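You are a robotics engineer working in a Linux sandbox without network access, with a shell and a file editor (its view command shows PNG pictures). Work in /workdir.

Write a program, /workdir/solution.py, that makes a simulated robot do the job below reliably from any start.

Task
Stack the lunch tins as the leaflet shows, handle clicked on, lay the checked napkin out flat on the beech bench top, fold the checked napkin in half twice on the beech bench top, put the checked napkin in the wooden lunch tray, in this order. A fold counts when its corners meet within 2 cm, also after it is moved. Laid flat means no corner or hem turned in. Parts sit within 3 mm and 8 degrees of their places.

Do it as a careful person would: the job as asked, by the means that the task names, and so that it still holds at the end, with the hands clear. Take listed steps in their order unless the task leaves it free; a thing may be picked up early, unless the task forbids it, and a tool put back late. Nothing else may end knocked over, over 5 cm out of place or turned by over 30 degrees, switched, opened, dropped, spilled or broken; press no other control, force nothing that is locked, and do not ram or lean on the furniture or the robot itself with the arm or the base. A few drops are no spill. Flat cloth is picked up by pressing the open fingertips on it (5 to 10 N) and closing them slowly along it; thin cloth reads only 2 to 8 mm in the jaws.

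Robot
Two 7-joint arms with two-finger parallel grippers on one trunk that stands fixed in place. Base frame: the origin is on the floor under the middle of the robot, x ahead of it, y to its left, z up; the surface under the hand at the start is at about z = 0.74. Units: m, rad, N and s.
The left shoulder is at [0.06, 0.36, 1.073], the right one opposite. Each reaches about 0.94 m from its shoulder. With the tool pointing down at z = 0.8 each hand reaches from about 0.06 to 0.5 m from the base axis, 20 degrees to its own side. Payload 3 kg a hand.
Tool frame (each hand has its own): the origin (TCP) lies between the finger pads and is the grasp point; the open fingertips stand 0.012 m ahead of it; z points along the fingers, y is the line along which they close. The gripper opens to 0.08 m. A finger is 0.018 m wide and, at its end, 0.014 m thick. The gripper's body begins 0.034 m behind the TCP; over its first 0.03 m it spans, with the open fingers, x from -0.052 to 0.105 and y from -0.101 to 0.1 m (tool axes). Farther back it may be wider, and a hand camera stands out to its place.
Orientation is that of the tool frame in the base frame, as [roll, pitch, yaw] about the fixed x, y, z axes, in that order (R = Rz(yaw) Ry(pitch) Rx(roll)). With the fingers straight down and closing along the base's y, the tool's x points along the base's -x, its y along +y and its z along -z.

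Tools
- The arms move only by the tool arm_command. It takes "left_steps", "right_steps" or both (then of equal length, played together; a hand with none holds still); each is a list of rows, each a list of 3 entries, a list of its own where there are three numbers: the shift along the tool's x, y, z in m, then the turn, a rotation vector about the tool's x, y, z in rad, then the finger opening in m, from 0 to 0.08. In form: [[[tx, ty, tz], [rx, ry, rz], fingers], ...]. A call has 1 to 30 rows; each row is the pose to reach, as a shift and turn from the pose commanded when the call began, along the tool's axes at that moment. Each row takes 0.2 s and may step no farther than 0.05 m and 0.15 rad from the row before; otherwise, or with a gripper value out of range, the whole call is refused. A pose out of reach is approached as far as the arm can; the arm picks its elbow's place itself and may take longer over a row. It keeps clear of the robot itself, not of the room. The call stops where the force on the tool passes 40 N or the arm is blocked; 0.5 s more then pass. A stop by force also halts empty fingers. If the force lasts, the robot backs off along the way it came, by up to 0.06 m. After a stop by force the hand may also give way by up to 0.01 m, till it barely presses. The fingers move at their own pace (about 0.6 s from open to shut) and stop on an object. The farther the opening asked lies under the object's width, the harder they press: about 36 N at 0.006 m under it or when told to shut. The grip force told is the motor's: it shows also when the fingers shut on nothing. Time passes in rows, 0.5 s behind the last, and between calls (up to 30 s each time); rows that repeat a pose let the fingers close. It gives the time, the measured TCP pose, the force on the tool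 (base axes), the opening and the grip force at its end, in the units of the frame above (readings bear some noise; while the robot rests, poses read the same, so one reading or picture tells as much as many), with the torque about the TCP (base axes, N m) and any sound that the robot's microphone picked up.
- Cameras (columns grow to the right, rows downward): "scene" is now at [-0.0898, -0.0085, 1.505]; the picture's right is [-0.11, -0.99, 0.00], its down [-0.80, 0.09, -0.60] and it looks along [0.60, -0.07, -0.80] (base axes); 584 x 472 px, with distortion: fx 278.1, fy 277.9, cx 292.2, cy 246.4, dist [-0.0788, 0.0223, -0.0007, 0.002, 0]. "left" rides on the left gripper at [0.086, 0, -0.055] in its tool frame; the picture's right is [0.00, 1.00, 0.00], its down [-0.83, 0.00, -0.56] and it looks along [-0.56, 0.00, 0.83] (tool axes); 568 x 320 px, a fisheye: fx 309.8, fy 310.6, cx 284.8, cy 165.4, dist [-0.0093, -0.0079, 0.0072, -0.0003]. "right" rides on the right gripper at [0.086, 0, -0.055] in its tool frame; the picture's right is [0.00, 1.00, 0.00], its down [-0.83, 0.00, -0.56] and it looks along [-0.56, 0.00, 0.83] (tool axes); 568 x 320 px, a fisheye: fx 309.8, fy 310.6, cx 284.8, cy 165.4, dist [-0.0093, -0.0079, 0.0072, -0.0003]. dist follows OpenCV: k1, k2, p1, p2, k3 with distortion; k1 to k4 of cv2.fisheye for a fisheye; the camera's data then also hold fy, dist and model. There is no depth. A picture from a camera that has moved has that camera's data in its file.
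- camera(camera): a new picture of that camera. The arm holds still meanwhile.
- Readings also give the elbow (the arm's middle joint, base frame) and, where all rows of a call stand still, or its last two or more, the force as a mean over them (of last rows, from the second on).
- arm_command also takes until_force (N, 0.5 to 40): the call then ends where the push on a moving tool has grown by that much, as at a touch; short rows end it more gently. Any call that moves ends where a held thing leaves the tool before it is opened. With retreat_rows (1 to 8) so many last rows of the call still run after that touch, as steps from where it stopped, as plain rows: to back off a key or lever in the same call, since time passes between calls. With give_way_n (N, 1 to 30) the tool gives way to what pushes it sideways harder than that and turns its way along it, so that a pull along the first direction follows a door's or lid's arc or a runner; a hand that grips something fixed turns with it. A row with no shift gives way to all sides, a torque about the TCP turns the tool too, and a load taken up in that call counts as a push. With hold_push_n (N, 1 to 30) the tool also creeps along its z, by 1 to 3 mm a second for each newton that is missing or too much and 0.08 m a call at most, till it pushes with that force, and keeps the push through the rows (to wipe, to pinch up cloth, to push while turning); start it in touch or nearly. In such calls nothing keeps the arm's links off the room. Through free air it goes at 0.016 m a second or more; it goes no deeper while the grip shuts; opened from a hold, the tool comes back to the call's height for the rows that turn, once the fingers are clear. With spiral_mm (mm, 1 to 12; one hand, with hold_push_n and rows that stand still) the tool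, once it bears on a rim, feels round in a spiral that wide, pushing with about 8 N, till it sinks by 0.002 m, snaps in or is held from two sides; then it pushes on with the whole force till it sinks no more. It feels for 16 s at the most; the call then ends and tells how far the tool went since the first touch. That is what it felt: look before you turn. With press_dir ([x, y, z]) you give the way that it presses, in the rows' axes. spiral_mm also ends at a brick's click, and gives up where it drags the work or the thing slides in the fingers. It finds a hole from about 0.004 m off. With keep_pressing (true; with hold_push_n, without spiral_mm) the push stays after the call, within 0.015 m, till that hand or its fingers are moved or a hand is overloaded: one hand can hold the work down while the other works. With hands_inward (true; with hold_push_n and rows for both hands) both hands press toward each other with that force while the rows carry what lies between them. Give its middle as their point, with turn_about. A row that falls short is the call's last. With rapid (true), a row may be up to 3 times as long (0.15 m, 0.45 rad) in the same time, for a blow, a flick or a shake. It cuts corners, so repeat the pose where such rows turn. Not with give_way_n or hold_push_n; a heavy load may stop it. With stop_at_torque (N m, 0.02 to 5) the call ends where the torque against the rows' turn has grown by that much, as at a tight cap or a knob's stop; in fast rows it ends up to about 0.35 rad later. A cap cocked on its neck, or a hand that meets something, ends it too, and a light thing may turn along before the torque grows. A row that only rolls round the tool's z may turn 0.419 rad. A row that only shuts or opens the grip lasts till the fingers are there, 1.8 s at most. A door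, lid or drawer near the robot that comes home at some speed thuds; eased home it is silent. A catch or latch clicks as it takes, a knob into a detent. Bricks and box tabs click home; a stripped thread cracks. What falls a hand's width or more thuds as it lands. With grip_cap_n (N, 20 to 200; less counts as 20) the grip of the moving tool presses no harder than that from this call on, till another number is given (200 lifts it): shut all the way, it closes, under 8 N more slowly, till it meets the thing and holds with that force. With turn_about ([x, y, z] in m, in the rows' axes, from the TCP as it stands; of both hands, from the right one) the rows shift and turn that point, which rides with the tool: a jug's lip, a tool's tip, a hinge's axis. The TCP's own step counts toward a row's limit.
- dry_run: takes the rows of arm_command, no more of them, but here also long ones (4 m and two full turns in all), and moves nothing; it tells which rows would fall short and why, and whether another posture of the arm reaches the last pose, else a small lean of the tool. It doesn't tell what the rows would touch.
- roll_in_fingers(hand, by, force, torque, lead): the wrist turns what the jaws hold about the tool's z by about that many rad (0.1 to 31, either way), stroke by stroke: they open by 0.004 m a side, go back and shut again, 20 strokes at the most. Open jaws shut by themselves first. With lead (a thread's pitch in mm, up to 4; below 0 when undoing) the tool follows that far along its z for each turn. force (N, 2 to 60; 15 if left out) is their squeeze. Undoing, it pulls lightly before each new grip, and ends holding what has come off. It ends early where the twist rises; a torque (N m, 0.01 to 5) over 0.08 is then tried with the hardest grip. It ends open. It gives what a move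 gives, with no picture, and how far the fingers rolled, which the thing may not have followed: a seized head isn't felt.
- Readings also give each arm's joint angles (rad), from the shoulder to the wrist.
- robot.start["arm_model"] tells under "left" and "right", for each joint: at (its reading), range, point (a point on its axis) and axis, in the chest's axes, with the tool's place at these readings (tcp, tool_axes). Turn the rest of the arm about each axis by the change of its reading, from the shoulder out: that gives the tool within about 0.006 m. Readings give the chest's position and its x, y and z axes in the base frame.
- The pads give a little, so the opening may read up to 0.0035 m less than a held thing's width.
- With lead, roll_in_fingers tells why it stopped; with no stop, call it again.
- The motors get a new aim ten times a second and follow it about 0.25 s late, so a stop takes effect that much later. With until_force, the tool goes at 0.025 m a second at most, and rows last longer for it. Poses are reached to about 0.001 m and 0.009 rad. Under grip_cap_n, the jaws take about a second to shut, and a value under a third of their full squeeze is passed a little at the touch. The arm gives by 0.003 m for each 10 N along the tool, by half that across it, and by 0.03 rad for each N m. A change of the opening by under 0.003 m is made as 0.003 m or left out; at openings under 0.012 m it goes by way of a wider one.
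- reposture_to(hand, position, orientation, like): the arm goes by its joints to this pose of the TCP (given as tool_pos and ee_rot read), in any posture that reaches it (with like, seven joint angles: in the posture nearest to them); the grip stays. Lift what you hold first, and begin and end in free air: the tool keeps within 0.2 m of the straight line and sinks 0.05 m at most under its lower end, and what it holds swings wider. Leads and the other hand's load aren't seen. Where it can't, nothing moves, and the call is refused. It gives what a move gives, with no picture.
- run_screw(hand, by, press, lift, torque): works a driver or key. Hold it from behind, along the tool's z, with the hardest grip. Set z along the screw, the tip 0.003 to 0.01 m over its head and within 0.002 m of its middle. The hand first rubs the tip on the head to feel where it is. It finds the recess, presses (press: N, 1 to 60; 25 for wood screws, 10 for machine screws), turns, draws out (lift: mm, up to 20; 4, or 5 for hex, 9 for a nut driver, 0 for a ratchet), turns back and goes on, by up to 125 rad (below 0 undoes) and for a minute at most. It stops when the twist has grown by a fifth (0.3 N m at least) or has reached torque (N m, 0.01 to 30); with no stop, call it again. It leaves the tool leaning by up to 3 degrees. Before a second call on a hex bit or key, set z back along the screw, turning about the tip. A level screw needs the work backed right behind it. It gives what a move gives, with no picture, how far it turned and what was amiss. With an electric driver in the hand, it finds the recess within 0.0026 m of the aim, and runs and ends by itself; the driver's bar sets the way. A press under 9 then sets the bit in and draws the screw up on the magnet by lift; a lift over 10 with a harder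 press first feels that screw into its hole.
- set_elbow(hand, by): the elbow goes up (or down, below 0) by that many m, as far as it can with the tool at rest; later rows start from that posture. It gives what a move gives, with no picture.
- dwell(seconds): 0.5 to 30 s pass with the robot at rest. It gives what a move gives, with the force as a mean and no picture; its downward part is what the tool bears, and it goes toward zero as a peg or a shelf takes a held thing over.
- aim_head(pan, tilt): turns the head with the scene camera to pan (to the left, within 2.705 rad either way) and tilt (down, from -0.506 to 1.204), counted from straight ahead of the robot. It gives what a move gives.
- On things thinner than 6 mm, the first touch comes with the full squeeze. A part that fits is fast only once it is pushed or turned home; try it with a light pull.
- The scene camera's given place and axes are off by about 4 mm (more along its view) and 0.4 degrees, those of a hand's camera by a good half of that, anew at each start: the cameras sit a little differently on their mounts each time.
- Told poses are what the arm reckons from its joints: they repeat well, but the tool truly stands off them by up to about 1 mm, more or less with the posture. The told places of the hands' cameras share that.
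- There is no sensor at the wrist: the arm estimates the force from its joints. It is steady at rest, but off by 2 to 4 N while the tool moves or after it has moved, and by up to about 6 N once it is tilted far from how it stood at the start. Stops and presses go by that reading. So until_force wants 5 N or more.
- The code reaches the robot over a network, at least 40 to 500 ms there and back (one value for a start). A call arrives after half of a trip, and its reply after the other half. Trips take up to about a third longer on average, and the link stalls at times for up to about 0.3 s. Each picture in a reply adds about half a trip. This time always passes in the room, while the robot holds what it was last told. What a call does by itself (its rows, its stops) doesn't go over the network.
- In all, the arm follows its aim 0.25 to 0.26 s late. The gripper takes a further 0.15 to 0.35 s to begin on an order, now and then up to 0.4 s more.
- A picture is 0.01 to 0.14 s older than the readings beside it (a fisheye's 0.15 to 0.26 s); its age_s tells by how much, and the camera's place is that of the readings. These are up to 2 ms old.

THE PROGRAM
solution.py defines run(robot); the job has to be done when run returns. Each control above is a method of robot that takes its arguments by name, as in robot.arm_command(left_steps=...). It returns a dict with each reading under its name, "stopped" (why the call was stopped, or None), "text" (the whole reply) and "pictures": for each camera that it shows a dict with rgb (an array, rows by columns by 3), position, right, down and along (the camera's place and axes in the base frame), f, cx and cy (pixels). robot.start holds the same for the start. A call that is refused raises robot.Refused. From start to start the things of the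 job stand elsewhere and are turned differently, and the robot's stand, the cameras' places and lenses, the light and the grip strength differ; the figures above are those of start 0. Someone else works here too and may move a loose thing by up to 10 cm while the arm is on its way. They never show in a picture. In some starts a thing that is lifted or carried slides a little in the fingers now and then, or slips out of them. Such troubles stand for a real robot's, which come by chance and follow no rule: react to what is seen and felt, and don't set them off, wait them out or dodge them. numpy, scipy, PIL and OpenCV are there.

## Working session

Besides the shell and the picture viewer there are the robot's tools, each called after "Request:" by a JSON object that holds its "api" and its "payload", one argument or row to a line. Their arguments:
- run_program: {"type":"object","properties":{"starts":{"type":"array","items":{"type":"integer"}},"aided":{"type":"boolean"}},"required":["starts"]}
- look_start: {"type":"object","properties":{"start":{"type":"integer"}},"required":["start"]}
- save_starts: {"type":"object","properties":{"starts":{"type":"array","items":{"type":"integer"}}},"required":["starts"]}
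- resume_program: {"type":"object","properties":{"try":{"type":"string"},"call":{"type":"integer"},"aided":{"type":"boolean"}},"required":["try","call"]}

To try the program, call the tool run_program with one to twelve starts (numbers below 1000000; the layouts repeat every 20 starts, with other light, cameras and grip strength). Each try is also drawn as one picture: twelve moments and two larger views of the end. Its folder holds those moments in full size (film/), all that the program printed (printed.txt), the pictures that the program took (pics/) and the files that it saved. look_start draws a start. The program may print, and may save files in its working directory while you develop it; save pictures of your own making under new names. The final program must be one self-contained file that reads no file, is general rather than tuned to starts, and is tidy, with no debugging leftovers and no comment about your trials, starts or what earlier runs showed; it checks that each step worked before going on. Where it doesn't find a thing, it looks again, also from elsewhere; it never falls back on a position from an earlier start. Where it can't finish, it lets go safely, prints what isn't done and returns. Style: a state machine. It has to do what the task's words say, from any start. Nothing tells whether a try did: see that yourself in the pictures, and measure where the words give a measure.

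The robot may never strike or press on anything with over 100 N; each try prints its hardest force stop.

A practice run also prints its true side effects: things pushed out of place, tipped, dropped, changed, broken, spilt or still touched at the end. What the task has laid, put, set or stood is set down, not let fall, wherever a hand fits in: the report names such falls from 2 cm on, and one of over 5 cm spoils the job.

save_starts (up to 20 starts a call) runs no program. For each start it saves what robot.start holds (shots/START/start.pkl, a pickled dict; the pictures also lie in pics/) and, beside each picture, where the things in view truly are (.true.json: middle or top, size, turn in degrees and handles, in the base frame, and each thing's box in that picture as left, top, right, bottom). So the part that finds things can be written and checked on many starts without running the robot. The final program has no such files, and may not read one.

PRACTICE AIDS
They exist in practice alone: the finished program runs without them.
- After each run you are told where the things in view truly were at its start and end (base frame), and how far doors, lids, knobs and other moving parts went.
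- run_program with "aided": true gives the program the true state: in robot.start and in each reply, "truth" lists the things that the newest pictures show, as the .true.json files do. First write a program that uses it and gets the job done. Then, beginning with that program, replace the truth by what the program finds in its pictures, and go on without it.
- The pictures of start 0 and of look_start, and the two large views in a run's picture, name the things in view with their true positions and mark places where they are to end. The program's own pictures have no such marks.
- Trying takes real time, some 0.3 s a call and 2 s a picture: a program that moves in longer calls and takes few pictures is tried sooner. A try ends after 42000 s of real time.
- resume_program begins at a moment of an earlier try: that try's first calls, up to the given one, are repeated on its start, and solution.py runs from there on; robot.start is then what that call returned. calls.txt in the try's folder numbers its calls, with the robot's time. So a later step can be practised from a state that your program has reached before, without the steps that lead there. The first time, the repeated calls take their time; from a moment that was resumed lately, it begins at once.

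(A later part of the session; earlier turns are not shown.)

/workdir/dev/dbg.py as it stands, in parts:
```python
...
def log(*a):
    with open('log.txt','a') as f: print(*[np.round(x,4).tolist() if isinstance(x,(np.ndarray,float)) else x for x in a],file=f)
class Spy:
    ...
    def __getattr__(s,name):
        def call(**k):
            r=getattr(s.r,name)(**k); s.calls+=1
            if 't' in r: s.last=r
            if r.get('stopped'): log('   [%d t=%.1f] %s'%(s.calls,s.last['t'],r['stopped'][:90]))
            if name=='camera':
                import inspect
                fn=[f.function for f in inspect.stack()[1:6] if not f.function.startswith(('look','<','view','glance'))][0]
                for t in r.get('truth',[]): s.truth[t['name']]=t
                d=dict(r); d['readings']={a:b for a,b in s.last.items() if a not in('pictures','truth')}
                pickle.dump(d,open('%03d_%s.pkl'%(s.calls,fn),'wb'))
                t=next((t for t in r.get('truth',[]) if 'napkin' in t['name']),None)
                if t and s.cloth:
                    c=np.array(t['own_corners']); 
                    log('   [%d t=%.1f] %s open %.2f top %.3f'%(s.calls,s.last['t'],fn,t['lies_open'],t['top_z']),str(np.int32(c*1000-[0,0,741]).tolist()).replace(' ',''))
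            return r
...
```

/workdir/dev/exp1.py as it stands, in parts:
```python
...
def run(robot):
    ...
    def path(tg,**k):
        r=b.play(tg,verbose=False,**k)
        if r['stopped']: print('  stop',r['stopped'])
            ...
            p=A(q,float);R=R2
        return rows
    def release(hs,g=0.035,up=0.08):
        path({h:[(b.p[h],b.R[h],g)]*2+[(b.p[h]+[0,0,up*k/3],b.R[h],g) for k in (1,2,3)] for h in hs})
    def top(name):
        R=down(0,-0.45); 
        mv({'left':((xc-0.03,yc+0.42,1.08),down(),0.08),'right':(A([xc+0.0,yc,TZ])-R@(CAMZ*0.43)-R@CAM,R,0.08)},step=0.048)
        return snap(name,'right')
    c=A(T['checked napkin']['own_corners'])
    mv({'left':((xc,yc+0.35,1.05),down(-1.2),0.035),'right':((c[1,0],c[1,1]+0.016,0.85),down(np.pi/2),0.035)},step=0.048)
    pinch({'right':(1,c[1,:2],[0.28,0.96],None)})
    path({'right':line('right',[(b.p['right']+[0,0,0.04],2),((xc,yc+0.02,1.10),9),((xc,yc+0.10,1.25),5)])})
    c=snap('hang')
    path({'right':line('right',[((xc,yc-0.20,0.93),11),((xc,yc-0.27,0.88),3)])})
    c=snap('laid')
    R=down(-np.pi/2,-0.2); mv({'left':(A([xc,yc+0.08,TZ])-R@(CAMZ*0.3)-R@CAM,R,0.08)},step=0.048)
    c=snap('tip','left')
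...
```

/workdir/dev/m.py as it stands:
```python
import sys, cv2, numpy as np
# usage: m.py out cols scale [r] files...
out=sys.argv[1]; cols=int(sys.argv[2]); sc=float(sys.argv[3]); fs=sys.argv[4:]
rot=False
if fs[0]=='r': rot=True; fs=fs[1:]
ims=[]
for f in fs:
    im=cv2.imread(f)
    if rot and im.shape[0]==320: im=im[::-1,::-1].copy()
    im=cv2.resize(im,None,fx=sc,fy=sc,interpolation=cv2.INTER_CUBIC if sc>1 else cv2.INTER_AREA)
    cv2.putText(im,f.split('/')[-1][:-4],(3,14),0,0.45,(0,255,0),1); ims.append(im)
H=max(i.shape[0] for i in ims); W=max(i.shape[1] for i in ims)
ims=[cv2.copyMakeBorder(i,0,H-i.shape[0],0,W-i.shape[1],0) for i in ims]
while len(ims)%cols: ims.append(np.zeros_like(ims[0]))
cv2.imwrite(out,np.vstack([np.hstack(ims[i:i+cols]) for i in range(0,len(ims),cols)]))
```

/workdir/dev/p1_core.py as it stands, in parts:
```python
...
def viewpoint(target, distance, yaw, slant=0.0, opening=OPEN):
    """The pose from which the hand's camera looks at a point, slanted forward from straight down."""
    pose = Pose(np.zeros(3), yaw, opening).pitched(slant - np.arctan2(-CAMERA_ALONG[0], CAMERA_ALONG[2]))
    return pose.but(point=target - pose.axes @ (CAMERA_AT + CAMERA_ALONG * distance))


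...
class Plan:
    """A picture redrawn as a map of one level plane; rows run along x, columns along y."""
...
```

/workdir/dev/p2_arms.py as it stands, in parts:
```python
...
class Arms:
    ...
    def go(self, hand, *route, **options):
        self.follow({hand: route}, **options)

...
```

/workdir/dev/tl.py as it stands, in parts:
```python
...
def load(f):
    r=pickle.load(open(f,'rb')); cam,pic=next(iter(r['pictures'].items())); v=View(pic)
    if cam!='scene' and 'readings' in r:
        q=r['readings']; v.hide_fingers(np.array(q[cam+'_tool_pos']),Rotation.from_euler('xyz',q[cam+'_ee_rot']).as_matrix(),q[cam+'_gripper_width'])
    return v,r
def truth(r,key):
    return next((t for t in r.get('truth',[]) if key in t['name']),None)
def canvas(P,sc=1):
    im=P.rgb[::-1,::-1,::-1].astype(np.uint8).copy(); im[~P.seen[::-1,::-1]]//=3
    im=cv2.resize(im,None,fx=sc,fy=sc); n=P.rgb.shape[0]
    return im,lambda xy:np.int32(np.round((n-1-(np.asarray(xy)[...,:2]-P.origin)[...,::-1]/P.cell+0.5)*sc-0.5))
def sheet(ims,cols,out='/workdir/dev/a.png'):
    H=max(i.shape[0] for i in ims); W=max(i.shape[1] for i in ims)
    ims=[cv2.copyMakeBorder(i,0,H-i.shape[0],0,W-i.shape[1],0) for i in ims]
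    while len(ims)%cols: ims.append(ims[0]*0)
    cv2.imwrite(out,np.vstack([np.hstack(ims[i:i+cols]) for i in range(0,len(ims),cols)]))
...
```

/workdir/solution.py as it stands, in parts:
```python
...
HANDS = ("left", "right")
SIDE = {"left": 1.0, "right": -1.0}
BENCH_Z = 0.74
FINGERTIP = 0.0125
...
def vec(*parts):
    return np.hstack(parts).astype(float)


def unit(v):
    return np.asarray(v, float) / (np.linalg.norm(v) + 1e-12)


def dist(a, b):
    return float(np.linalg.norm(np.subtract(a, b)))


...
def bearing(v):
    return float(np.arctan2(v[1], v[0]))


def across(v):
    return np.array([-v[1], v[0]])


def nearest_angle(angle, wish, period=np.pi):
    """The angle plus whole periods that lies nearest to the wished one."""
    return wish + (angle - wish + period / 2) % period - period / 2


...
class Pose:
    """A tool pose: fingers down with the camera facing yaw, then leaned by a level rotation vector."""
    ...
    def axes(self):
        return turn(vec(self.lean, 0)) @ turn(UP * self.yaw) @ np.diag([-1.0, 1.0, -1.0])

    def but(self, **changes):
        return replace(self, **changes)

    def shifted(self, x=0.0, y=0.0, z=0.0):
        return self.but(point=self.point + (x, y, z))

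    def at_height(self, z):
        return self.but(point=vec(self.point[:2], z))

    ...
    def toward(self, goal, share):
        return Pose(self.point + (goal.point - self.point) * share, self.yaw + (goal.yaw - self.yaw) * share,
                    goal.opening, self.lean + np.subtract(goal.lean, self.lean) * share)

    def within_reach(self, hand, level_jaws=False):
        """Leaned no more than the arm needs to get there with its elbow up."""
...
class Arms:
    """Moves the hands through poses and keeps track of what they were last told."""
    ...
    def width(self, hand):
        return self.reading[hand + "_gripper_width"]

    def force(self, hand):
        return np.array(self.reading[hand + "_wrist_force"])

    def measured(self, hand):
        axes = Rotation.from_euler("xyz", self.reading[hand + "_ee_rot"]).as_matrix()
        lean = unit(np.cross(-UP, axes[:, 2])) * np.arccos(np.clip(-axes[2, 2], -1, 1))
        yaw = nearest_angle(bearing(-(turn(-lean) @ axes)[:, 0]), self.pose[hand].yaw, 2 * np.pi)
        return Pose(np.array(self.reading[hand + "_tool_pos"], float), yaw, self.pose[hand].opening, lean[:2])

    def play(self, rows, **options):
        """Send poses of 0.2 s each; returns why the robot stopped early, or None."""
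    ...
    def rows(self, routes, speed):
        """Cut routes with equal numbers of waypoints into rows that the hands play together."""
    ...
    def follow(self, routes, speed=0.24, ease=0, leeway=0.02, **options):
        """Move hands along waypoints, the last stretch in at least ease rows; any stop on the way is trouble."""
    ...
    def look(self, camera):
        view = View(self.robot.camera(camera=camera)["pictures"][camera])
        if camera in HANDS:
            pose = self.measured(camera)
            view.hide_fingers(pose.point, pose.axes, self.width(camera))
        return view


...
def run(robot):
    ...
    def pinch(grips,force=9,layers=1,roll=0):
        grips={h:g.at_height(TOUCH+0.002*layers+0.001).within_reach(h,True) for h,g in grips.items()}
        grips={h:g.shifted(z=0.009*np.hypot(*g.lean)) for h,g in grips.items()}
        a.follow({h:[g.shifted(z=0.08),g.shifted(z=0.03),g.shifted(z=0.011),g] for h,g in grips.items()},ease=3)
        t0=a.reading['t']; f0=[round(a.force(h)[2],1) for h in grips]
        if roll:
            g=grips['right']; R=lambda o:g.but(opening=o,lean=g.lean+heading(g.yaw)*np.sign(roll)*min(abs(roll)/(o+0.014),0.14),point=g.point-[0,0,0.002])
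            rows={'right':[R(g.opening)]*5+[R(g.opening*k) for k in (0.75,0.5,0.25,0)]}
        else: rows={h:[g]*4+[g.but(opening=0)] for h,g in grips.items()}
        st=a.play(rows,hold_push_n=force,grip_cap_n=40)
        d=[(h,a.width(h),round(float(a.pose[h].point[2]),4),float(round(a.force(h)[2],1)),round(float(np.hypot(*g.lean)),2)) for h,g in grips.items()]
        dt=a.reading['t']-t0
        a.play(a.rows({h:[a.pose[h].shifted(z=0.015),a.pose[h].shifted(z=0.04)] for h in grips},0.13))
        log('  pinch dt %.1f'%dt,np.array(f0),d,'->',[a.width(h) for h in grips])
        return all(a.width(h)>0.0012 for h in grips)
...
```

View /workdir/dev/a.png

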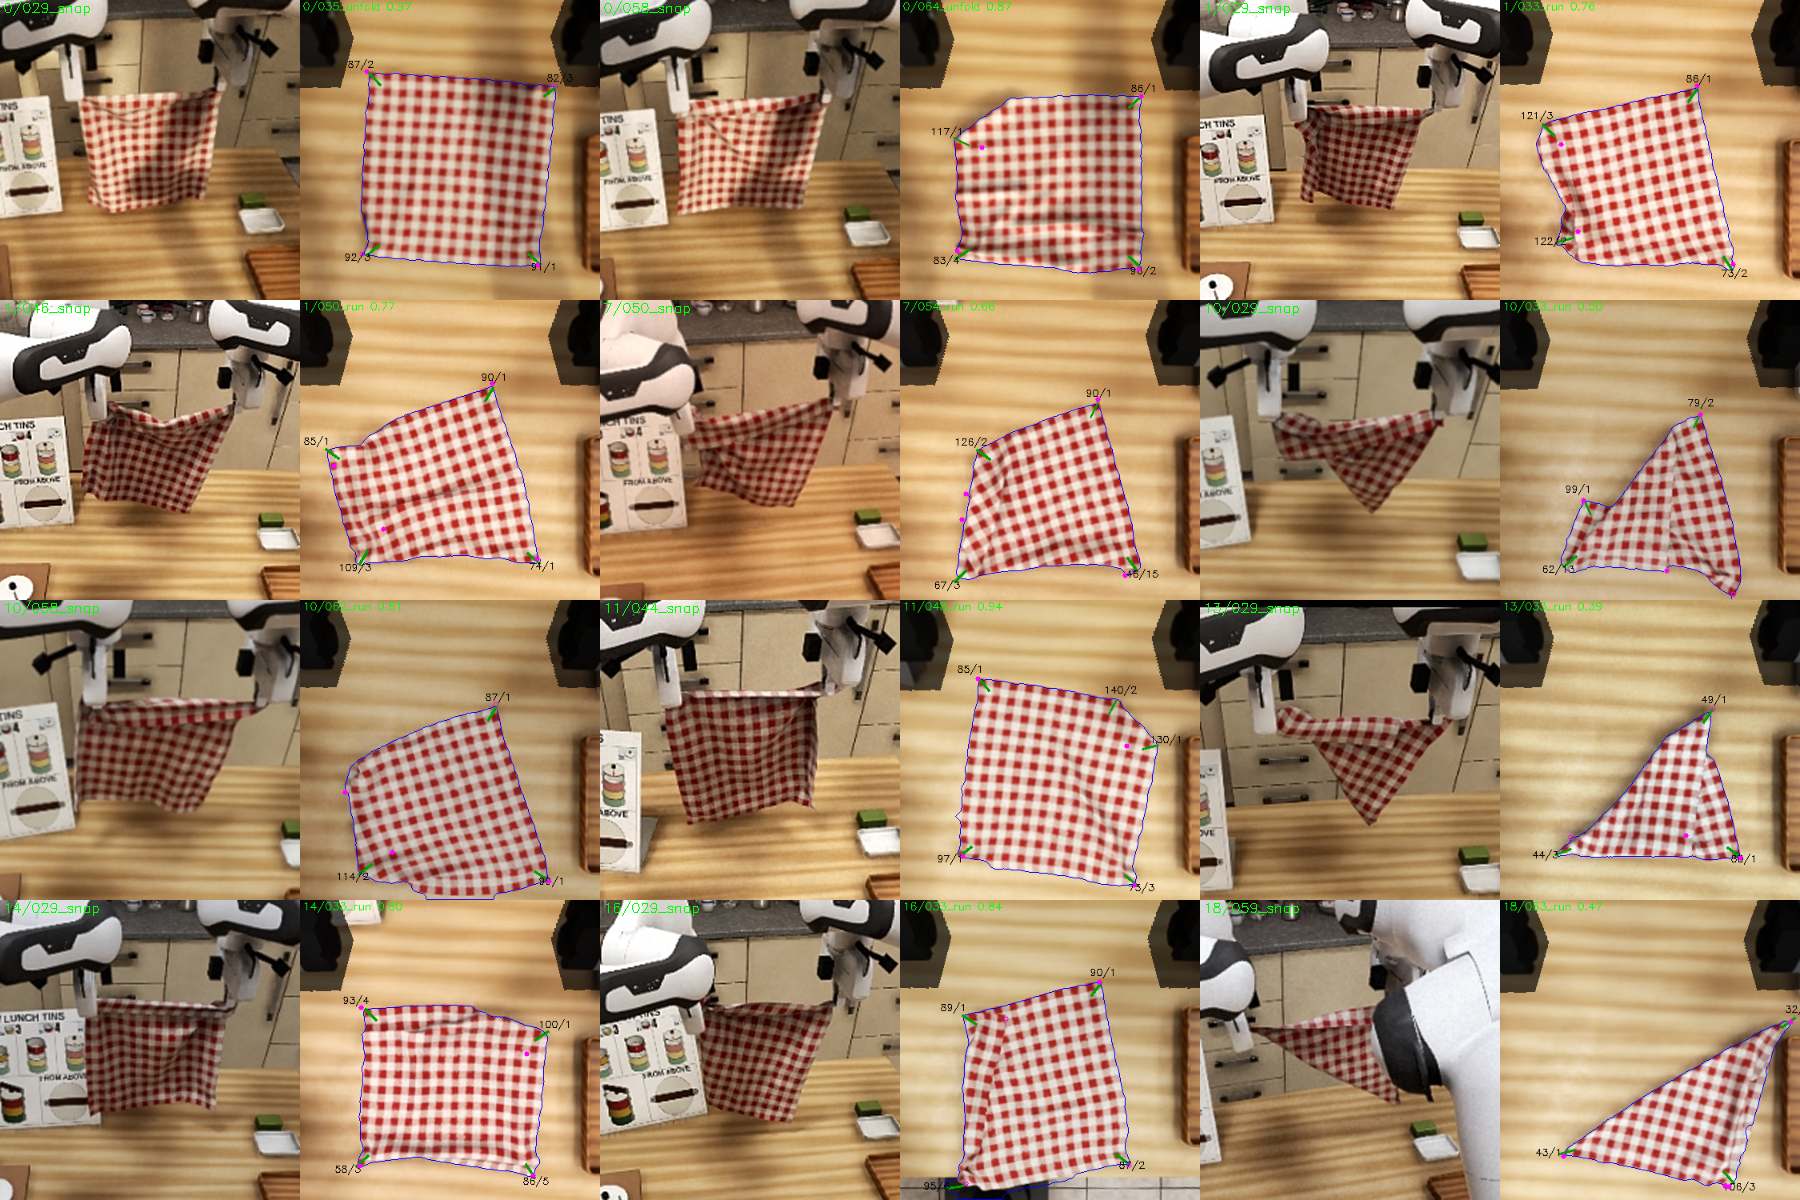

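```bash
cd /workdir; grep -A4 -B1 'fold1held' runs/009_*/log.txt runs/010_*/log.txt | grep -v 'start1/\|start3/' | cut -c1-190 | head -30; ls runs; grep -n "fold" runs/00[67]*/printed.txt | cut -c1-200 | head -20
```

```text
--
002_start1
003_start0
004_start0
005_start14
005_start17
005_start4
006_start0
006_start13
006_start14
006_start18
006_start7
006_start8
007_start0
007_start13
007_start14
007_start18
007_start7
007_start8
008_start1
008_start10
008_start11
008_start12
008_start16
008_start17
008_start2
008_start4
008_start6
008_start9
009_start0
009_start1
009_start10
009_start11
009_start13
009_start14
009_start16
009_start18
009_start3
009_start7
009_start8
009_start9
010_start0
010_start1
010_start10
010_start11
010_start13
010_start14
010_start16
010_start18
010_start3
010_start7
010_start8
010_start9
runs/007_start18/printed.txt:34:t=127.3 fold1held [[0.595, -0.238, 0.744], [0.466, -0.334, 0.831], [0.555, -0.244, 0.741], [0.478, -0.159, 0.866]] 0.28 0.882
runs/007_start18/printed.txt:35:t=133.2 fold1 [[0.595, -0.238, 0.744], [0.534, -0.323, 0.743], [0.555, -0.244, 0.741], [0.552, -0.173, 0.761]] 0.29 0.796
runs/007_start18/printed.txt:42:t=171.1 fold2held [[0.636, -0.244, 0.745], [0.562, -0.32, 0.741], [0.598, -0.242, 0.741], [0.544, -0.123, 0.74]] 0.29 0.789
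runs/007_start18/printed.txt:43:t=176.8 fold2 [[0.635, -0.244, 0.745], [0.562, -0.32, 0.743], [0.598, -0.242, 0.741], [0.553, -0.117, 0.741]] 0.3 0.789
runs/007_start7/printed.txt:30:t=108.8 fold1held [[0.612, 0.039, 0.741], [0.668, -0.308, 0.741], [0.668, -0.303, 0.744], [0.587, 0.032, 0.751]] 0.44 0.76
runs/007_start7/printed.txt:31:t=114.7 fold1 [[0.613, 0.038, 0.741], [0.668, -0.307, 0.741], [0.653, -0.303, 0.747], [0.575, 0.018, 0.764]] 0.44 0.765
runs/007_start7/printed.txt:35:t=128.0 fold2held [[0.613, 0.033, 0.741], [0.657, -0.139, 0.743], [0.532, -0.022, 0.742], [0.57, 0.015, 0.75]] 0.26 0.782
runs/007_start7/printed.txt:36:t=132.2 fold2 [[0.613, 0.033, 0.741], [0.658, -0.139, 0.742], [0.532, -0.021, 0.742], [0.57, 0.015, 0.752]] 0.26 0.781
```

```bash
cd /workdir
sed -n 40,46p runs/010_start3/calls.txt | cut -c1-150
cat > dev/x_lib.py <<'E'

TOUCH = BENCH_Z + FINGERTIP
RUN = int(os.path.basename(os.getcwd()).split('_')[0]) if os.path.basename(os.getcwd())[:3].isdigit() else 0
class Lab:
    def __init__(s,robot):
        s.robot=Spy(robot); s.a=Arms(s.robot)
    def see(s,name,cam='scene'):
        s.a.look(cam); t=s.robot.truth['checked napkin']; c=np.array(t['own_corners'])
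        log('%-9s t=%.0f open %.2f top %d'%(name,s.a.reading.get('t',0),t['lies_open'],t['top_z']*1000-741),str(np.int32(c*1000-[0,0,741]).tolist()).replace(' ',''),'w',[round(s.a.width(h)*1000,1) for h in HANDS])
        return c
    def pinch(s,grips,force=8,layers=1,lift=0.04,cap=25,keep=0):
        a=s.a
        grips={h:g.at_height(TOUCH+0.002*layers+0.001+0.009*np.hypot(*g.lean)) for h,g in grips.items()}
        a.follow({h:[g.shifted(z=0.08),g.shifted(z=0.03),g.shifted(z=0.011),g] for h,g in grips.items()},ease=3)
        t0=a.reading['t']
        st=a.play({h:[g]*4+[g.but(opening=0)] for h,g in grips.items()},hold_push_n=force,grip_cap_n=cap)
        log('  pinch dt %.1f'%(a.reading['t']-t0),[(h,a.width(h),round(float(a.pose[h].point[2]),4),float(round(a.force(h)[2],1))) for h in grips])
        a.play(a.rows({h:[a.pose[h].shifted(z=0.015),a.pose[h].shifted(z=lift)] for h in grips},0.13))
        return all(a.width(h)>0.0012 for h in grips)
    def arc(s,ends,n=12,rise=0.36):
        a=s.a; route={}
        for h,e in ends.items():
            p=a.pose[h]; L=dist(p.point,e.point)
            route[h]=[p.toward(e,(1-np.cos(np.pi*k/n))/2).shifted(z=rise*L*np.sin(np.pi*k/n)) for k in range(1,n)]+[e]
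        a.follow(route,ease=2)
E
cat > dev/x_f1.py <<'E'

def run(robot):
    L=Lab(robot); a=L.a; c=L.see('flat')
    G,lap,along,lean=[(0.026,0.003,0.012,0.3),(0.030,-0.002,0.012,0.3),(0.020,0.004,0.012,0.0)][RUN%3]; log(G,lap,along,lean)
    own={'left':0,'right':1}; goal={'left':3,'right':2}; other={'left':'right','right':'left'}
    grips={}
    for h in HANDS:
        v=unit((c[own[other[h]]]-c[own[h]])[:2]); n=across(v)*np.sign(across(v)@(c[goal[h]]-c[own[h]])[:2])
        grips[h]=Pose(vec(c[own[h]][:2]+n*(G/2+lap)+v*along,0),nearest_angle(bearing(v),-SIDE[h]*np.pi/2),G)
    a.follow({h:[grips[h].at_height(0.9).within_reach(h)] for h in HANDS})
    ok=L.pinch(grips)
    c=L.see('lifted','left'); L.see('lifted','right')
    log({h:np.round((c[own[h]]-a.measured(h).point)*1000).tolist() for h in HANDS})
    if not ok: return
    ends={}
    for h in HANDS:
        v=unit((c[goal[other[h]]]-c[goal[h]])[:2]); u=unit((c[goal[h]]-c[own[h]])[:2])
        ends[h]=Pose(vec(c[goal[h]][:2]+v*along-u*0.012,TOUCH+0.012+0.02*lean),nearest_angle(bearing(v),-SIDE[h]*np.pi/2),0,-lean*across(-u))
    L.arc(ends); c=L.see('held','left')
    log({h:np.round((c[own[h]]-a.measured(h).point)*1000).tolist() for h in HANDS},[a.measured(h).axes[:,2].round(2).tolist() for h in HANDS])
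    a.follow({h:[a.pose[h].but(opening=0.02),a.pose[h].but(opening=0.02).shifted(x=-0.015,z=0.02),a.pose[h].but(opening=0.02).shifted(x=-0.03,z=0.05),a.pose[h].but(opening=0.02,lean=(0,0)).shifted(z=0.15)] for h in HANDS},leeway=0.1)
    L.see('released','right')
E
cat dev/build.sh; dev/build.sh dbg.py x_lib.py x_f1.py; python -c "
import solution as s,numpy as np
u=np.array([-1.,0]); print(s.Pose(np.zeros(3),0,0,-0.3*s.across(-u)).axes[:,2])"
```

```text
40 107.4 s arm_command
41 110.7 s arm_command
42 115.0 s arm_command
43 115.3 s camera
44 121.0 s arm_command
45 124.1 s arm_command
46 125.6 s arm_command
#!/bin/bash
# build.sh extra files...  -> solution.py
cd /workdir/dev; cat p[0-9]*.py "$@" > ../solution.py; python3 -m py_compile ../solution.py && wc -l ../solution.py
442 ../solution.py
[ 0.29552021  0.         -0.95533649]
```

Request:
{"api": "resume_program", "payload": {
  "try": "010_start3",
  "call": 43,
  "aided": true
}}

```text
start 3: the program ran to its end; ended at 134 s after 7 calls; force stops 0; side effects: none; picture: runs/011_start3/film.png
truly, at the start (base frame, m): green lunch carrier middle [0.406, 0.277, 0.831], turned -100.0 degrees; yellow enamel tin middle [0.41, 0.442, 0.774], turned -100.0 degrees; red enamel tin middle [0.538, 0.42, 0.774], turned -100.0 degrees; white enamel lid middle [0.534, 0.254, 0.767], turned -100.0 degrees; wooden carrier handle middle [0.632, 0.397, 0.76], turned -100.0 degrees; checked napkin middle [0.54, -0.031, 0.77], its own corners [[0.574, -0.049, 0.741], [0.527, -0.156, 0.741], [0.601, -0.035, 0.786], [0.466, 0.106, 0.768]], 20% lying open; beech bench top top [0.68, -0.03, 0.74], turned -90.0 degrees; lunch tray top [0.459, -0.394, 0.745], turned -98.0 degrees; brown prep board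 middle [0.489, 0.345, 0.746], turned -100.0 degrees; wooden lunch tray middle [0.459, -0.394, 0.755], turned -98.0 degrees; oblong dish middle [0.71, -0.46, 0.75], turned -90.0 degrees; olive soap middle [0.79, -0.46, 0.754], turned -90.0 degrees; lunch tins leaflet middle [0.916, 0.236, 0.873], turned -101.0 degrees
truly, at the end (base frame, m): green lunch carrier middle [0.406, 0.277, 0.831], turned -100.0 degrees; yellow enamel tin middle [0.41, 0.442, 0.774], turned -100.0 degrees; red enamel tin middle [0.538, 0.42, 0.774], turned -100.0 degrees; white enamel lid middle [0.534, 0.254, 0.767], turned -100.0 degrees; wooden carrier handle middle [0.632, 0.397, 0.76], turned -100.0 degrees; checked napkin middle [0.586, -0.131, 0.741], its own corners [[0.746, 0.052, 0.741], [0.774, -0.293, 0.742], [0.419, -0.319, 0.741], [0.403, 0.034, 0.748]], 99% lying open; beech bench top top [0.68, -0.03, 0.74], turned -90.0 degrees; lunch tray top [0.471, -0.499, 0.745], turned -90.0 degrees; olive soap middle [0.79, -0.46, 0.754], turned -90.0 degrees; oblong dish middle [0.71, -0.46, 0.75], turned -90.0 degrees; lunch tins leaflet middle [0.934, 0.249, 0.873], turned -98.0 degrees; wooden lunch tray middle [0.471, -0.499, 0.755], turned -90.0 degrees; brown prep board middle [0.489, 0.345, 0.746], turned -100.0 degrees
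```

Request:
{"api": "resume_program", "payload": {
  "try": "010_start3",
  "call": 43,
  "aided": true
}}

```text
start 3: the program ran to its end; ended at 134 s after 7 calls; force stops 0; side effects: none; picture: runs/012_start3/film.png
truly, at the start (base frame, m): green lunch carrier middle [0.406, 0.277, 0.831], turned -100.0 degrees; yellow enamel tin middle [0.41, 0.442, 0.774], turned -100.0 degrees; red enamel tin middle [0.538, 0.42, 0.774], turned -100.0 degrees; white enamel lid middle [0.534, 0.254, 0.767], turned -100.0 degrees; wooden carrier handle middle [0.632, 0.397, 0.76], turned -100.0 degrees; checked napkin middle [0.54, -0.031, 0.77], its own corners [[0.574, -0.049, 0.741], [0.527, -0.156, 0.741], [0.601, -0.035, 0.786], [0.466, 0.106, 0.768]], 20% lying open; beech bench top top [0.68, -0.03, 0.74], turned -90.0 degrees; lunch tray top [0.459, -0.394, 0.745], turned -98.0 degrees; brown prep board middle [0.489, 0.345, 0.746], turned -100.0 degrees; wooden lunch tray middle [0.459, -0.394, 0.755], turned -98.0 degrees; oblong dish middle [0.71, -0.46, 0.75], turned -90.0 degrees; olive soap middle [0.79, -0.46, 0.754], turned -90.0 degrees; lunch tins leaflet middle [0.916, 0.236, 0.873], turned -101.0 degrees
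truly, at the end (base frame, m): green lunch carrier middle [0.406, 0.277, 0.831], turned -100.0 degrees; yellow enamel tin middle [0.41, 0.442, 0.774], turned -100.0 degrees; red enamel tin middle [0.538, 0.42, 0.774], turned -100.0 degrees; white enamel lid middle [0.534, 0.254, 0.767], turned -100.0 degrees; wooden carrier handle middle [0.632, 0.397, 0.76], turned -100.0 degrees; checked napkin middle [0.589, -0.131, 0.741], its own corners [[0.751, 0.052, 0.741], [0.776, -0.291, 0.741], [0.423, -0.319, 0.741], [0.407, 0.034, 0.748]], 98% lying open; beech bench top top [0.68, -0.03, 0.74], turned -90.0 degrees; lunch tray top [0.471, -0.499, 0.745], turned -90.0 degrees; olive soap middle [0.79, -0.46, 0.754], turned -90.0 degrees; oblong dish middle [0.71, -0.46, 0.75], turned -90.0 degrees; lunch tins leaflet middle [0.934, 0.249, 0.873], turned -98.0 degrees; wooden lunch tray middle [0.471, -0.499, 0.755], turned -90.0 degrees; brown prep board middle [0.489, 0.345, 0.746], turned -100.0 degrees
```

Request:
{"api": "resume_program", "payload": {
  "try": "010_start3",
  "call": 43,
  "aided": true
}}

```text
start 3: the program ran to its end; ended at 140 s after 11 calls; force stops 0; side effects: none; picture: runs/013_start3/film.png
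truly, at the start (base frame, m): green lunch carrier middle [0.406, 0.277, 0.831], turned -100.0 degrees; yellow enamel tin middle [0.41, 0.442, 0.774], turned -100.0 degrees; red enamel tin middle [0.538, 0.42, 0.774], turned -100.0 degrees; white enamel lid middle [0.534, 0.254, 0.767], turned -100.0 degrees; wooden carrier handle middle [0.632, 0.397, 0.76], turned -100.0 degrees; checked napkin middle [0.54, -0.031, 0.77], its own corners [[0.574, -0.049, 0.741], [0.527, -0.156, 0.741], [0.601, -0.035, 0.786], [0.466, 0.106, 0.768]], 20% lying open; beech bench top top [0.68, -0.03, 0.74], turned -90.0 degrees; lunch tray top [0.459, -0.394, 0.745], turned -98.0 degrees; brown prep board middle [0.489, 0.345, 0.746], turned -100.0 degrees; wooden lunch tray middle [0.459, -0.394, 0.755], turned -98.0 degrees; oblong dish middle [0.71, -0.46, 0.75], turned -90.0 degrees; olive soap middle [0.79, -0.46, 0.754], turned -90.0 degrees; lunch tins leaflet middle [0.916, 0.236, 0.873], turned -101.0 degrees
truly, at the end (base frame, m): green lunch carrier middle [0.406, 0.277, 0.831], turned -100.0 degrees; yellow enamel tin middle [0.41, 0.442, 0.774], turned -100.0 degrees; red enamel tin middle [0.538, 0.42, 0.774], turned -100.0 degrees; white enamel lid middle [0.534, 0.254, 0.767], turned -100.0 degrees; wooden carrier handle middle [0.632, 0.397, 0.76], turned -100.0 degrees; checked napkin middle [0.497, -0.133, 0.741], its own corners [[0.444, 0.036, 0.744], [0.465, -0.305, 0.745], [0.434, -0.312, 0.741], [0.42, 0.039, 0.741]], 46% lying open; beech bench top top [0.68, -0.03, 0.74], turned -90.0 degrees; lunch tray top [0.471, -0.499, 0.745], turned -90.0 degrees; wooden lunch tray middle [0.471, -0.499, 0.755], turned -90.0 degrees; oblong dish middle [0.71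, -0.46, 0.75], turned -90.0 degrees; brown prep board middle [0.489, 0.345, 0.746], turned -100.0 degrees; olive soap middle [0.79, -0.46, 0.754], turned -90.0 degrees
```

```bash
cd /workdir; for d in $(ls -d runs/* | tail -3); do echo == $d; stat -c '%w %y' $d/log.txt; cut -c1-170 $d/log.txt; done
```

```text
== runs/011_start3
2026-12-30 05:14:53.080745658 +0000 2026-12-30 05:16:17.316214958 +0000
flat      t=115 open 0.98 top 9 [[736,50,0],[766,-296,0],[411,-315,4],[398,35,7]] w [79.9, 79.9]
0.02 0.004 0.012 0.0
  pinch dt 6.7 [('left', 0.0, 0.7538, 8.1), ('right', 0.0, 0.7535, 8.3)]
lifted    t=132 open 0.99 top 7 [[746,52,0],[774,-293,1],[419,-319,0],[403,34,7]] w [0.0, 0.0]
lifted    t=132 open 0.99 top 7 [[746,52,0],[774,-293,1],[419,-319,0],[403,34,7]] w [0.0, 0.0]
{'left': [21.0, 14.0, -49.0], 'right': [23.0, -7.0, -47.0]}
== runs/012_start3
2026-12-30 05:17:50.501426629 +0000 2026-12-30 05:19:19.676602332 +0000
flat      t=115 open 0.98 top 9 [[736,50,0],[766,-296,0],[411,-315,4],[398,35,7]] w [79.9, 79.9]
0.026 0.003 0.012 0.3
  pinch dt 6.7 [('left', 0.0, 0.7538, 8.8), ('right', 0.0, 0.7535, 7.9)]
lifted    t=132 open 0.98 top 7 [[751,52,0],[776,-291,0],[423,-319,0],[407,34,7]] w [0.0, 0.0]
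lifted    t=132 open 0.98 top 7 [[751,52,0],[776,-291,0],[423,-319,0],[407,34,7]] w [0.0, 0.0]
{'left': [29.0, 13.0, -48.0], 'right': [26.0, -6.0, -48.0]}
== runs/013_start3
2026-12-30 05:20:34.509901137 +0000 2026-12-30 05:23:13.596427964 +0000
flat      t=115 open 0.98 top 9 [[736,50,0],[766,-296,0],[411,-315,4],[398,35,7]] w [79.9, 79.9]
0.03 -0.002 0.012 0.3
  pinch dt 3.8 [('left', 0.002, 0.7537, 8.8), ('right', 0.0017, 0.7535, 7.9)]
lifted    t=130 open 0.95 top 51 [[725,49,36],[753,-290,38],[427,-314,1],[413,37,7]] w [2.0, 1.7]
lifted    t=130 open 0.95 top 51 [[725,50,36],[753,-290,38],[427,-314,1],[413,37,7]] w [2.0, 1.7]
{'left': [-1.0, 10.0, -13.0], 'right': [1.0, -4.0, -11.0]}
held      t=135 open 0.46 top 29 [[429,36,13],[441,-306,16],[434,-312,0],[421,39,0]] w [1.7, 1.7]
{'left': [5.0, 11.0, -13.0], 'right': [4.0, -5.0, -10.0]} [[0.29, 0.01, -0.96], [0.29, 0.02, -0.96]]
released  t=140 open 0.46 top 15 [[444,36,3],[465,-305,4],[434,-312,0],[420,39,0]] w [19.7, 19.7]
```

```bash
cd /workdir
ls runs/013_start3/pics; cd runs/013_start3/pics; python /workdir/dev/m.py /workdir/dev/a.png 2 1.5 $(ls *_left.png *_right.png | sort | tail -4)
```

```text
062_right.json
062_right.png
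063_scene.json
063_scene.png
069_left.json
069_left.png
070_right.json
070_right.png
073_left.json
073_left.png
075_right.json
075_right.png
```

View /workdir/dev/a.png

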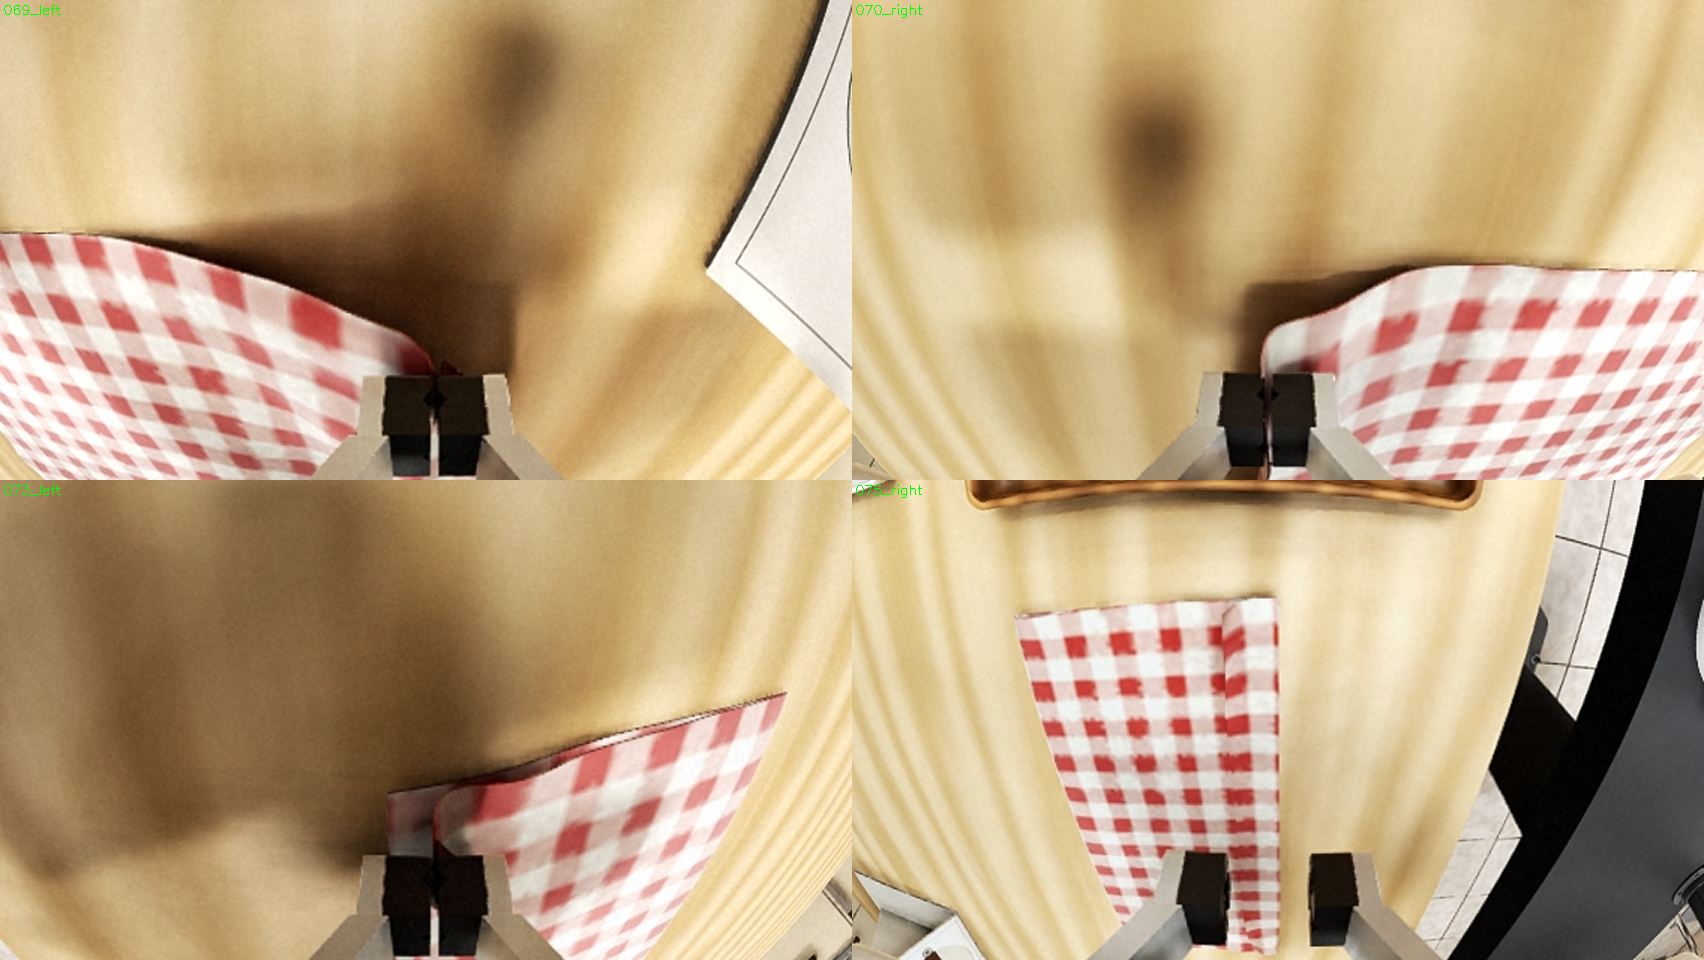

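```bash
cd /workdir
cat >> dev/x_lib.py <<'E'
    def tuck(s,hems,layers=1,gather=0.034,gap=0.006,force=8,lift=0.04,step=0.0012,asym=1.0):
        """hems: hand -> (point on hem, inward unit, yaw)"""
        a=s.a; G=gather+gap; th=step*layers/(G+0.009); grips={}
        for h,(p,n,yaw) in hems.items():
            grips[h]=Pose(vec(p+n*(G/2-gap),TOUCH+0.0015+step*layers/2+0.0005*layers),yaw,G,-th*across(n))
        a.follow({h:[g.shifted(z=0.08),g.shifted(z=0.03),g.shifted(z=0.011),g] for h,g in grips.items()},ease=3)
        t0=a.reading['t']
        st=a.play({h:[g]*4+[g.but(opening=G*(1-k/5)).shifted(*hems[h][1]*asym*G/2*k/5) for k in (1,2,3,4,5,5,5,5)] for h,g in grips.items()},hold_push_n=force,grip_cap_n=25)
        log('  tuck dt %.1f'%(a.reading['t']-t0),[(h,a.width(h),round(float(a.pose[h].point[2]),4),float(round(a.force(h)[2],1))) for h in grips])
        a.play(a.rows({h:[a.pose[h].shifted(z=0.015),a.pose[h].shifted(z=lift)] for h in grips},0.13))
        return all(a.width(h)>0.0012 for h in grips)
    def wipe(s,outs,slot=0.008,by=0.05):
        a=s.a; r={}
        for h,u in outs.items():
            p=a.pose[h].but(opening=slot); r[h]=[p]+[p.shifted(*u*by*k/4) for k in (1,2,3,4)]+[p.shifted(*u*(by+0.01),0.02),p.shifted(*u*(by+0.01),0.06),p.shifted(*u*(by+0.01),0.10)]
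        a.follow(r,leeway=0.1)
E
cat > dev/x_f1.py <<'E'

def run(robot):
    L=Lab(robot); a=L.a; c=L.see('flat'); xy=lambda v:np.array(v[:2])
    along=0.014; g=0.034
    own={'left':0,'right':1}; goal={'left':3,'right':2}; other={'left':'right','right':'left'}
    hems={}
    for h in HANDS:
        v=unit(xy(c[own[other[h]]]-c[own[h]])); n=across(v)*np.sign(across(v)@xy(c[goal[h]]-c[own[h]]))
        hems[h]=(xy(c[own[h]])+v*along,n,nearest_angle(bearing(v),-SIDE[h]*np.pi/2))
    a.follow({h:[Pose(vec(hems[h][0],0.9),hems[h][2],0.04).within_reach(h)] for h in HANDS})
    ok=L.tuck(hems,gather=g)
    c=L.see('lifted','left')
    log({h:np.round((c[own[h]]-a.measured(h).point)*1000).tolist() for h in HANDS})
    if not ok: return
    def ends(c,back,z):
        e={}; outs={}
        for h in HANDS:
            v=unit(xy(c[goal[other[h]]]-c[goal[h]])); u=across(v)*np.sign(-across(v)[0]); outs[h]=u
            e[h]=Pose(vec(xy(c[goal[h]])+v*along-u*back,TOUCH+z),nearest_angle(bearing(v),-SIDE[h]*np.pi/2),0)
        return e,outs
    L.arc(ends(c,g+0.03,0.04)[0],rise=0.33); c=L.see('near','left')
    e,outs=ends(c,g-0.002,0.008); a.follow({h:[e[h]] for h in HANDS},ease=3); c=L.see('held','left')
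    L.wipe(outs); c=L.see('fold1','right')
    if max(dist(c[0],c[3]),dist(c[1],c[2]))>0.03: return
    a.go('left',Pose(vec(0.47,0.33,1.08),-0.5),leeway=0.1)
    m0=xy(c[1]+c[2])/2; m1=xy(c[0]+c[3])/2; n=unit(m1-m0); w=-across(n); w*=np.sign(w[0])
    yaw=bearing(w); edge=m0+n*min((xy(c[k])-m0)@n for k in (1,2))
    a.go('right',Pose(vec(edge+w*0.08,0.88),yaw,0.04))
    ok=L.tuck({'right':(edge+w*0.08,n,yaw)},layers=2,gather=0.036); c=L.see('lifted2','right')
    if a.width('right')<0.0012: return
    end=lambda c,back,z:Pose(vec(xy(c[0]+c[3])/2+w*0.08-n*back,TOUCH+z),yaw,0)
    L.arc({'right':end(c,0.066,0.045)},rise=0.33); c=L.see('near2','right')
    a.go('right',end(c,0.034,0.013),ease=3); c=L.see('held2','right')
    L.wipe({'right':n},slot=0.012); c=L.see('fold2','right')
    a.go('right',viewpoint(vec(xy(c[0])+w*0.08-n*0.08,BENCH_Z),0.3,0,0.1)); L.see('over','right')
E
dev/build.sh dbg.py x_lib.py x_f1.py
```

```text
471 ../solution.py
```

Request:
{"api": "resume_program", "payload": {
  "try": "010_start3",
  "call": 43,
  "aided": true
}}

```text
start 3: the program ran to its end; ended at 143 s after 12 calls; force stops 0; side effects: none; picture: runs/014_start3/film.png
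truly, at the start (base frame, m): green lunch carrier middle [0.406, 0.277, 0.831], turned -100.0 degrees; yellow enamel tin middle [0.41, 0.442, 0.774], turned -100.0 degrees; red enamel tin middle [0.538, 0.42, 0.774], turned -100.0 degrees; white enamel lid middle [0.534, 0.254, 0.767], turned -100.0 degrees; wooden carrier handle middle [0.632, 0.397, 0.76], turned -100.0 degrees; checked napkin middle [0.54, -0.031, 0.77], its own corners [[0.574, -0.049, 0.741], [0.527, -0.156, 0.741], [0.601, -0.035, 0.786], [0.466, 0.106, 0.768]], 20% lying open; beech bench top top [0.68, -0.03, 0.74], turned -90.0 degrees; lunch tray top [0.459, -0.394, 0.745], turned -98.0 degrees; brown prep board middle [0.489, 0.345, 0.746], turned -100.0 degrees; wooden lunch tray middle [0.459, -0.394, 0.755], turned -98.0 degrees; oblong dish middle [0.71, -0.46, 0.75], turned -90.0 degrees; olive soap middle [0.79, -0.46, 0.754], turned -90.0 degrees; lunch tins leaflet middle [0.916, 0.236, 0.873], turned -101.0 degrees
truly, at the end (base frame, m): green lunch carrier middle [0.406, 0.277, 0.831], turned -100.0 degrees; yellow enamel tin middle [0.41, 0.442, 0.774], turned -100.0 degrees; red enamel tin middle [0.538, 0.42, 0.774], turned -100.0 degrees; white enamel lid middle [0.534, 0.254, 0.767], turned -100.0 degrees; wooden carrier handle middle [0.632, 0.397, 0.76], turned -100.0 degrees; checked napkin middle [0.456, -0.161, 0.742], its own corners [[0.334, -0.007, 0.743], [0.396, -0.319, 0.76], [0.407, -0.342, 0.741], [0.372, 0.01, 0.741]], 51% lying open; beech bench top top [0.68, -0.03, 0.74], turned -90.0 degrees; lunch tray top [0.471, -0.499, 0.745], turned -90.0 degrees; wooden lunch tray middle [0.471, -0.499, 0.755], turned -90.0 degrees; oblong dish middle [0.71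, -0.46, 0.75], turned -90.0 degrees; brown prep board middle [0.489, 0.345, 0.746], turned -100.0 degrees; olive soap middle [0.79, -0.46, 0.754], turned -90.0 degrees
```

```bash
cd /workdir; cat > dev/last.sh <<'E'
#!/bin/bash
# show log + montage of the hand pictures of the newest run
d=/workdir/runs/$(ls /workdir/runs | tail -1); cut -c1-170 $d/log.txt
cd $d/pics; python /workdir/dev/m.py /workdir/dev/a.png 3 1 $(ls *_left.png *_right.png | sort | tail -n +2 | tail -${1:-9})
E
chmod +x dev/last.sh; dev/last.sh
```

```text
flat      t=115 open 0.98 top 9 [[736,50,0],[766,-296,0],[411,-315,4],[398,35,7]] w [79.9, 79.9]
  tuck dt 3.9 [('left', 0.002, 0.7535, 7.2), ('right', 0.002, 0.7534, 7.4)]
lifted    t=128 open 0.91 top 53 [[703,46,38],[731,-277,53],[437,-335,0],[395,16,7]] w [2.0, 1.7]
{'left': [-2.0, 12.0, -12.0], 'right': [0.0, 8.0, 5.0]}
near      t=132 open 0.50 top 52 [[458,22,36],[496,-306,52],[438,-334,0],[396,16,7]] w [2.0, 1.7]
held      t=134 open 0.48 top 23 [[427,18,5],[466,-309,20],[437,-339,0],[396,14,7]] w [2.0, 2.0]
fold1     t=142 open 0.51 top 19 [[334,-7,2],[396,-319,19],[407,-342,0],[372,10,0]] w [8.2, 7.8]
```

View /workdir/dev/a.png

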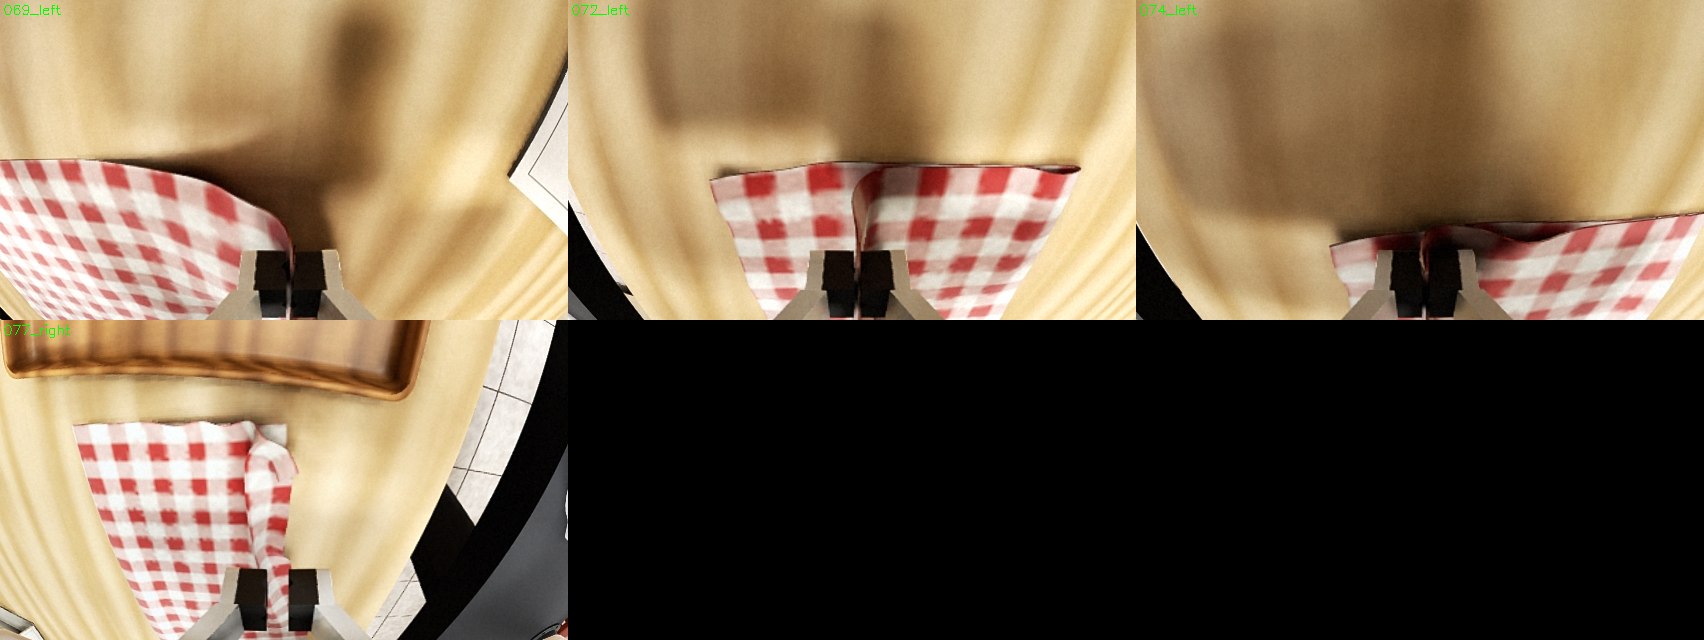

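```bash
cd /workdir/dev; ls ../runs/013_start3/*.pkl ../runs/014_start3/*.pkl | xargs -n1 basename | tr '\n' ' '; cat > t_z.py <<'E'
from tl import *
ims=[]
for f,c,half in ((sorted(glob.glob('../runs/013_start3/*.pkl'))[-1],(0.5,-0.25),0.12),(sorted(glob.glob('../runs/014_start3/*.pkl'))[-1],(0.48,-0.27),0.12),(sorted(glob.glob('../runs/014_start3/*.pkl'))[-3],(0.49,-0.02),0.12),(sorted(glob.glob('../runs/013_start3/*.pkl'))[-2],(0.5,0),0.12)):
    v,r=load(f); t=truth(r,'napkin')
    P=Plan(v,np.array(c),half,0.744,half/330); P.seen[:]=True; im,px=canvas(P)
    for q in t['own_corners']: cv2.circle(im,px(q),4,(255,0,255),1)
    ims.append(im)
sheet(ims,2)
E
python t_z.py
```

```text
001_see.pkl 006_see.pkl 007_see.pkl 009_see.pkl 011_see.pkl 001_see.pkl 006_see.pkl 008_see.pkl 010_see.pkl 012_see.pkl 
```

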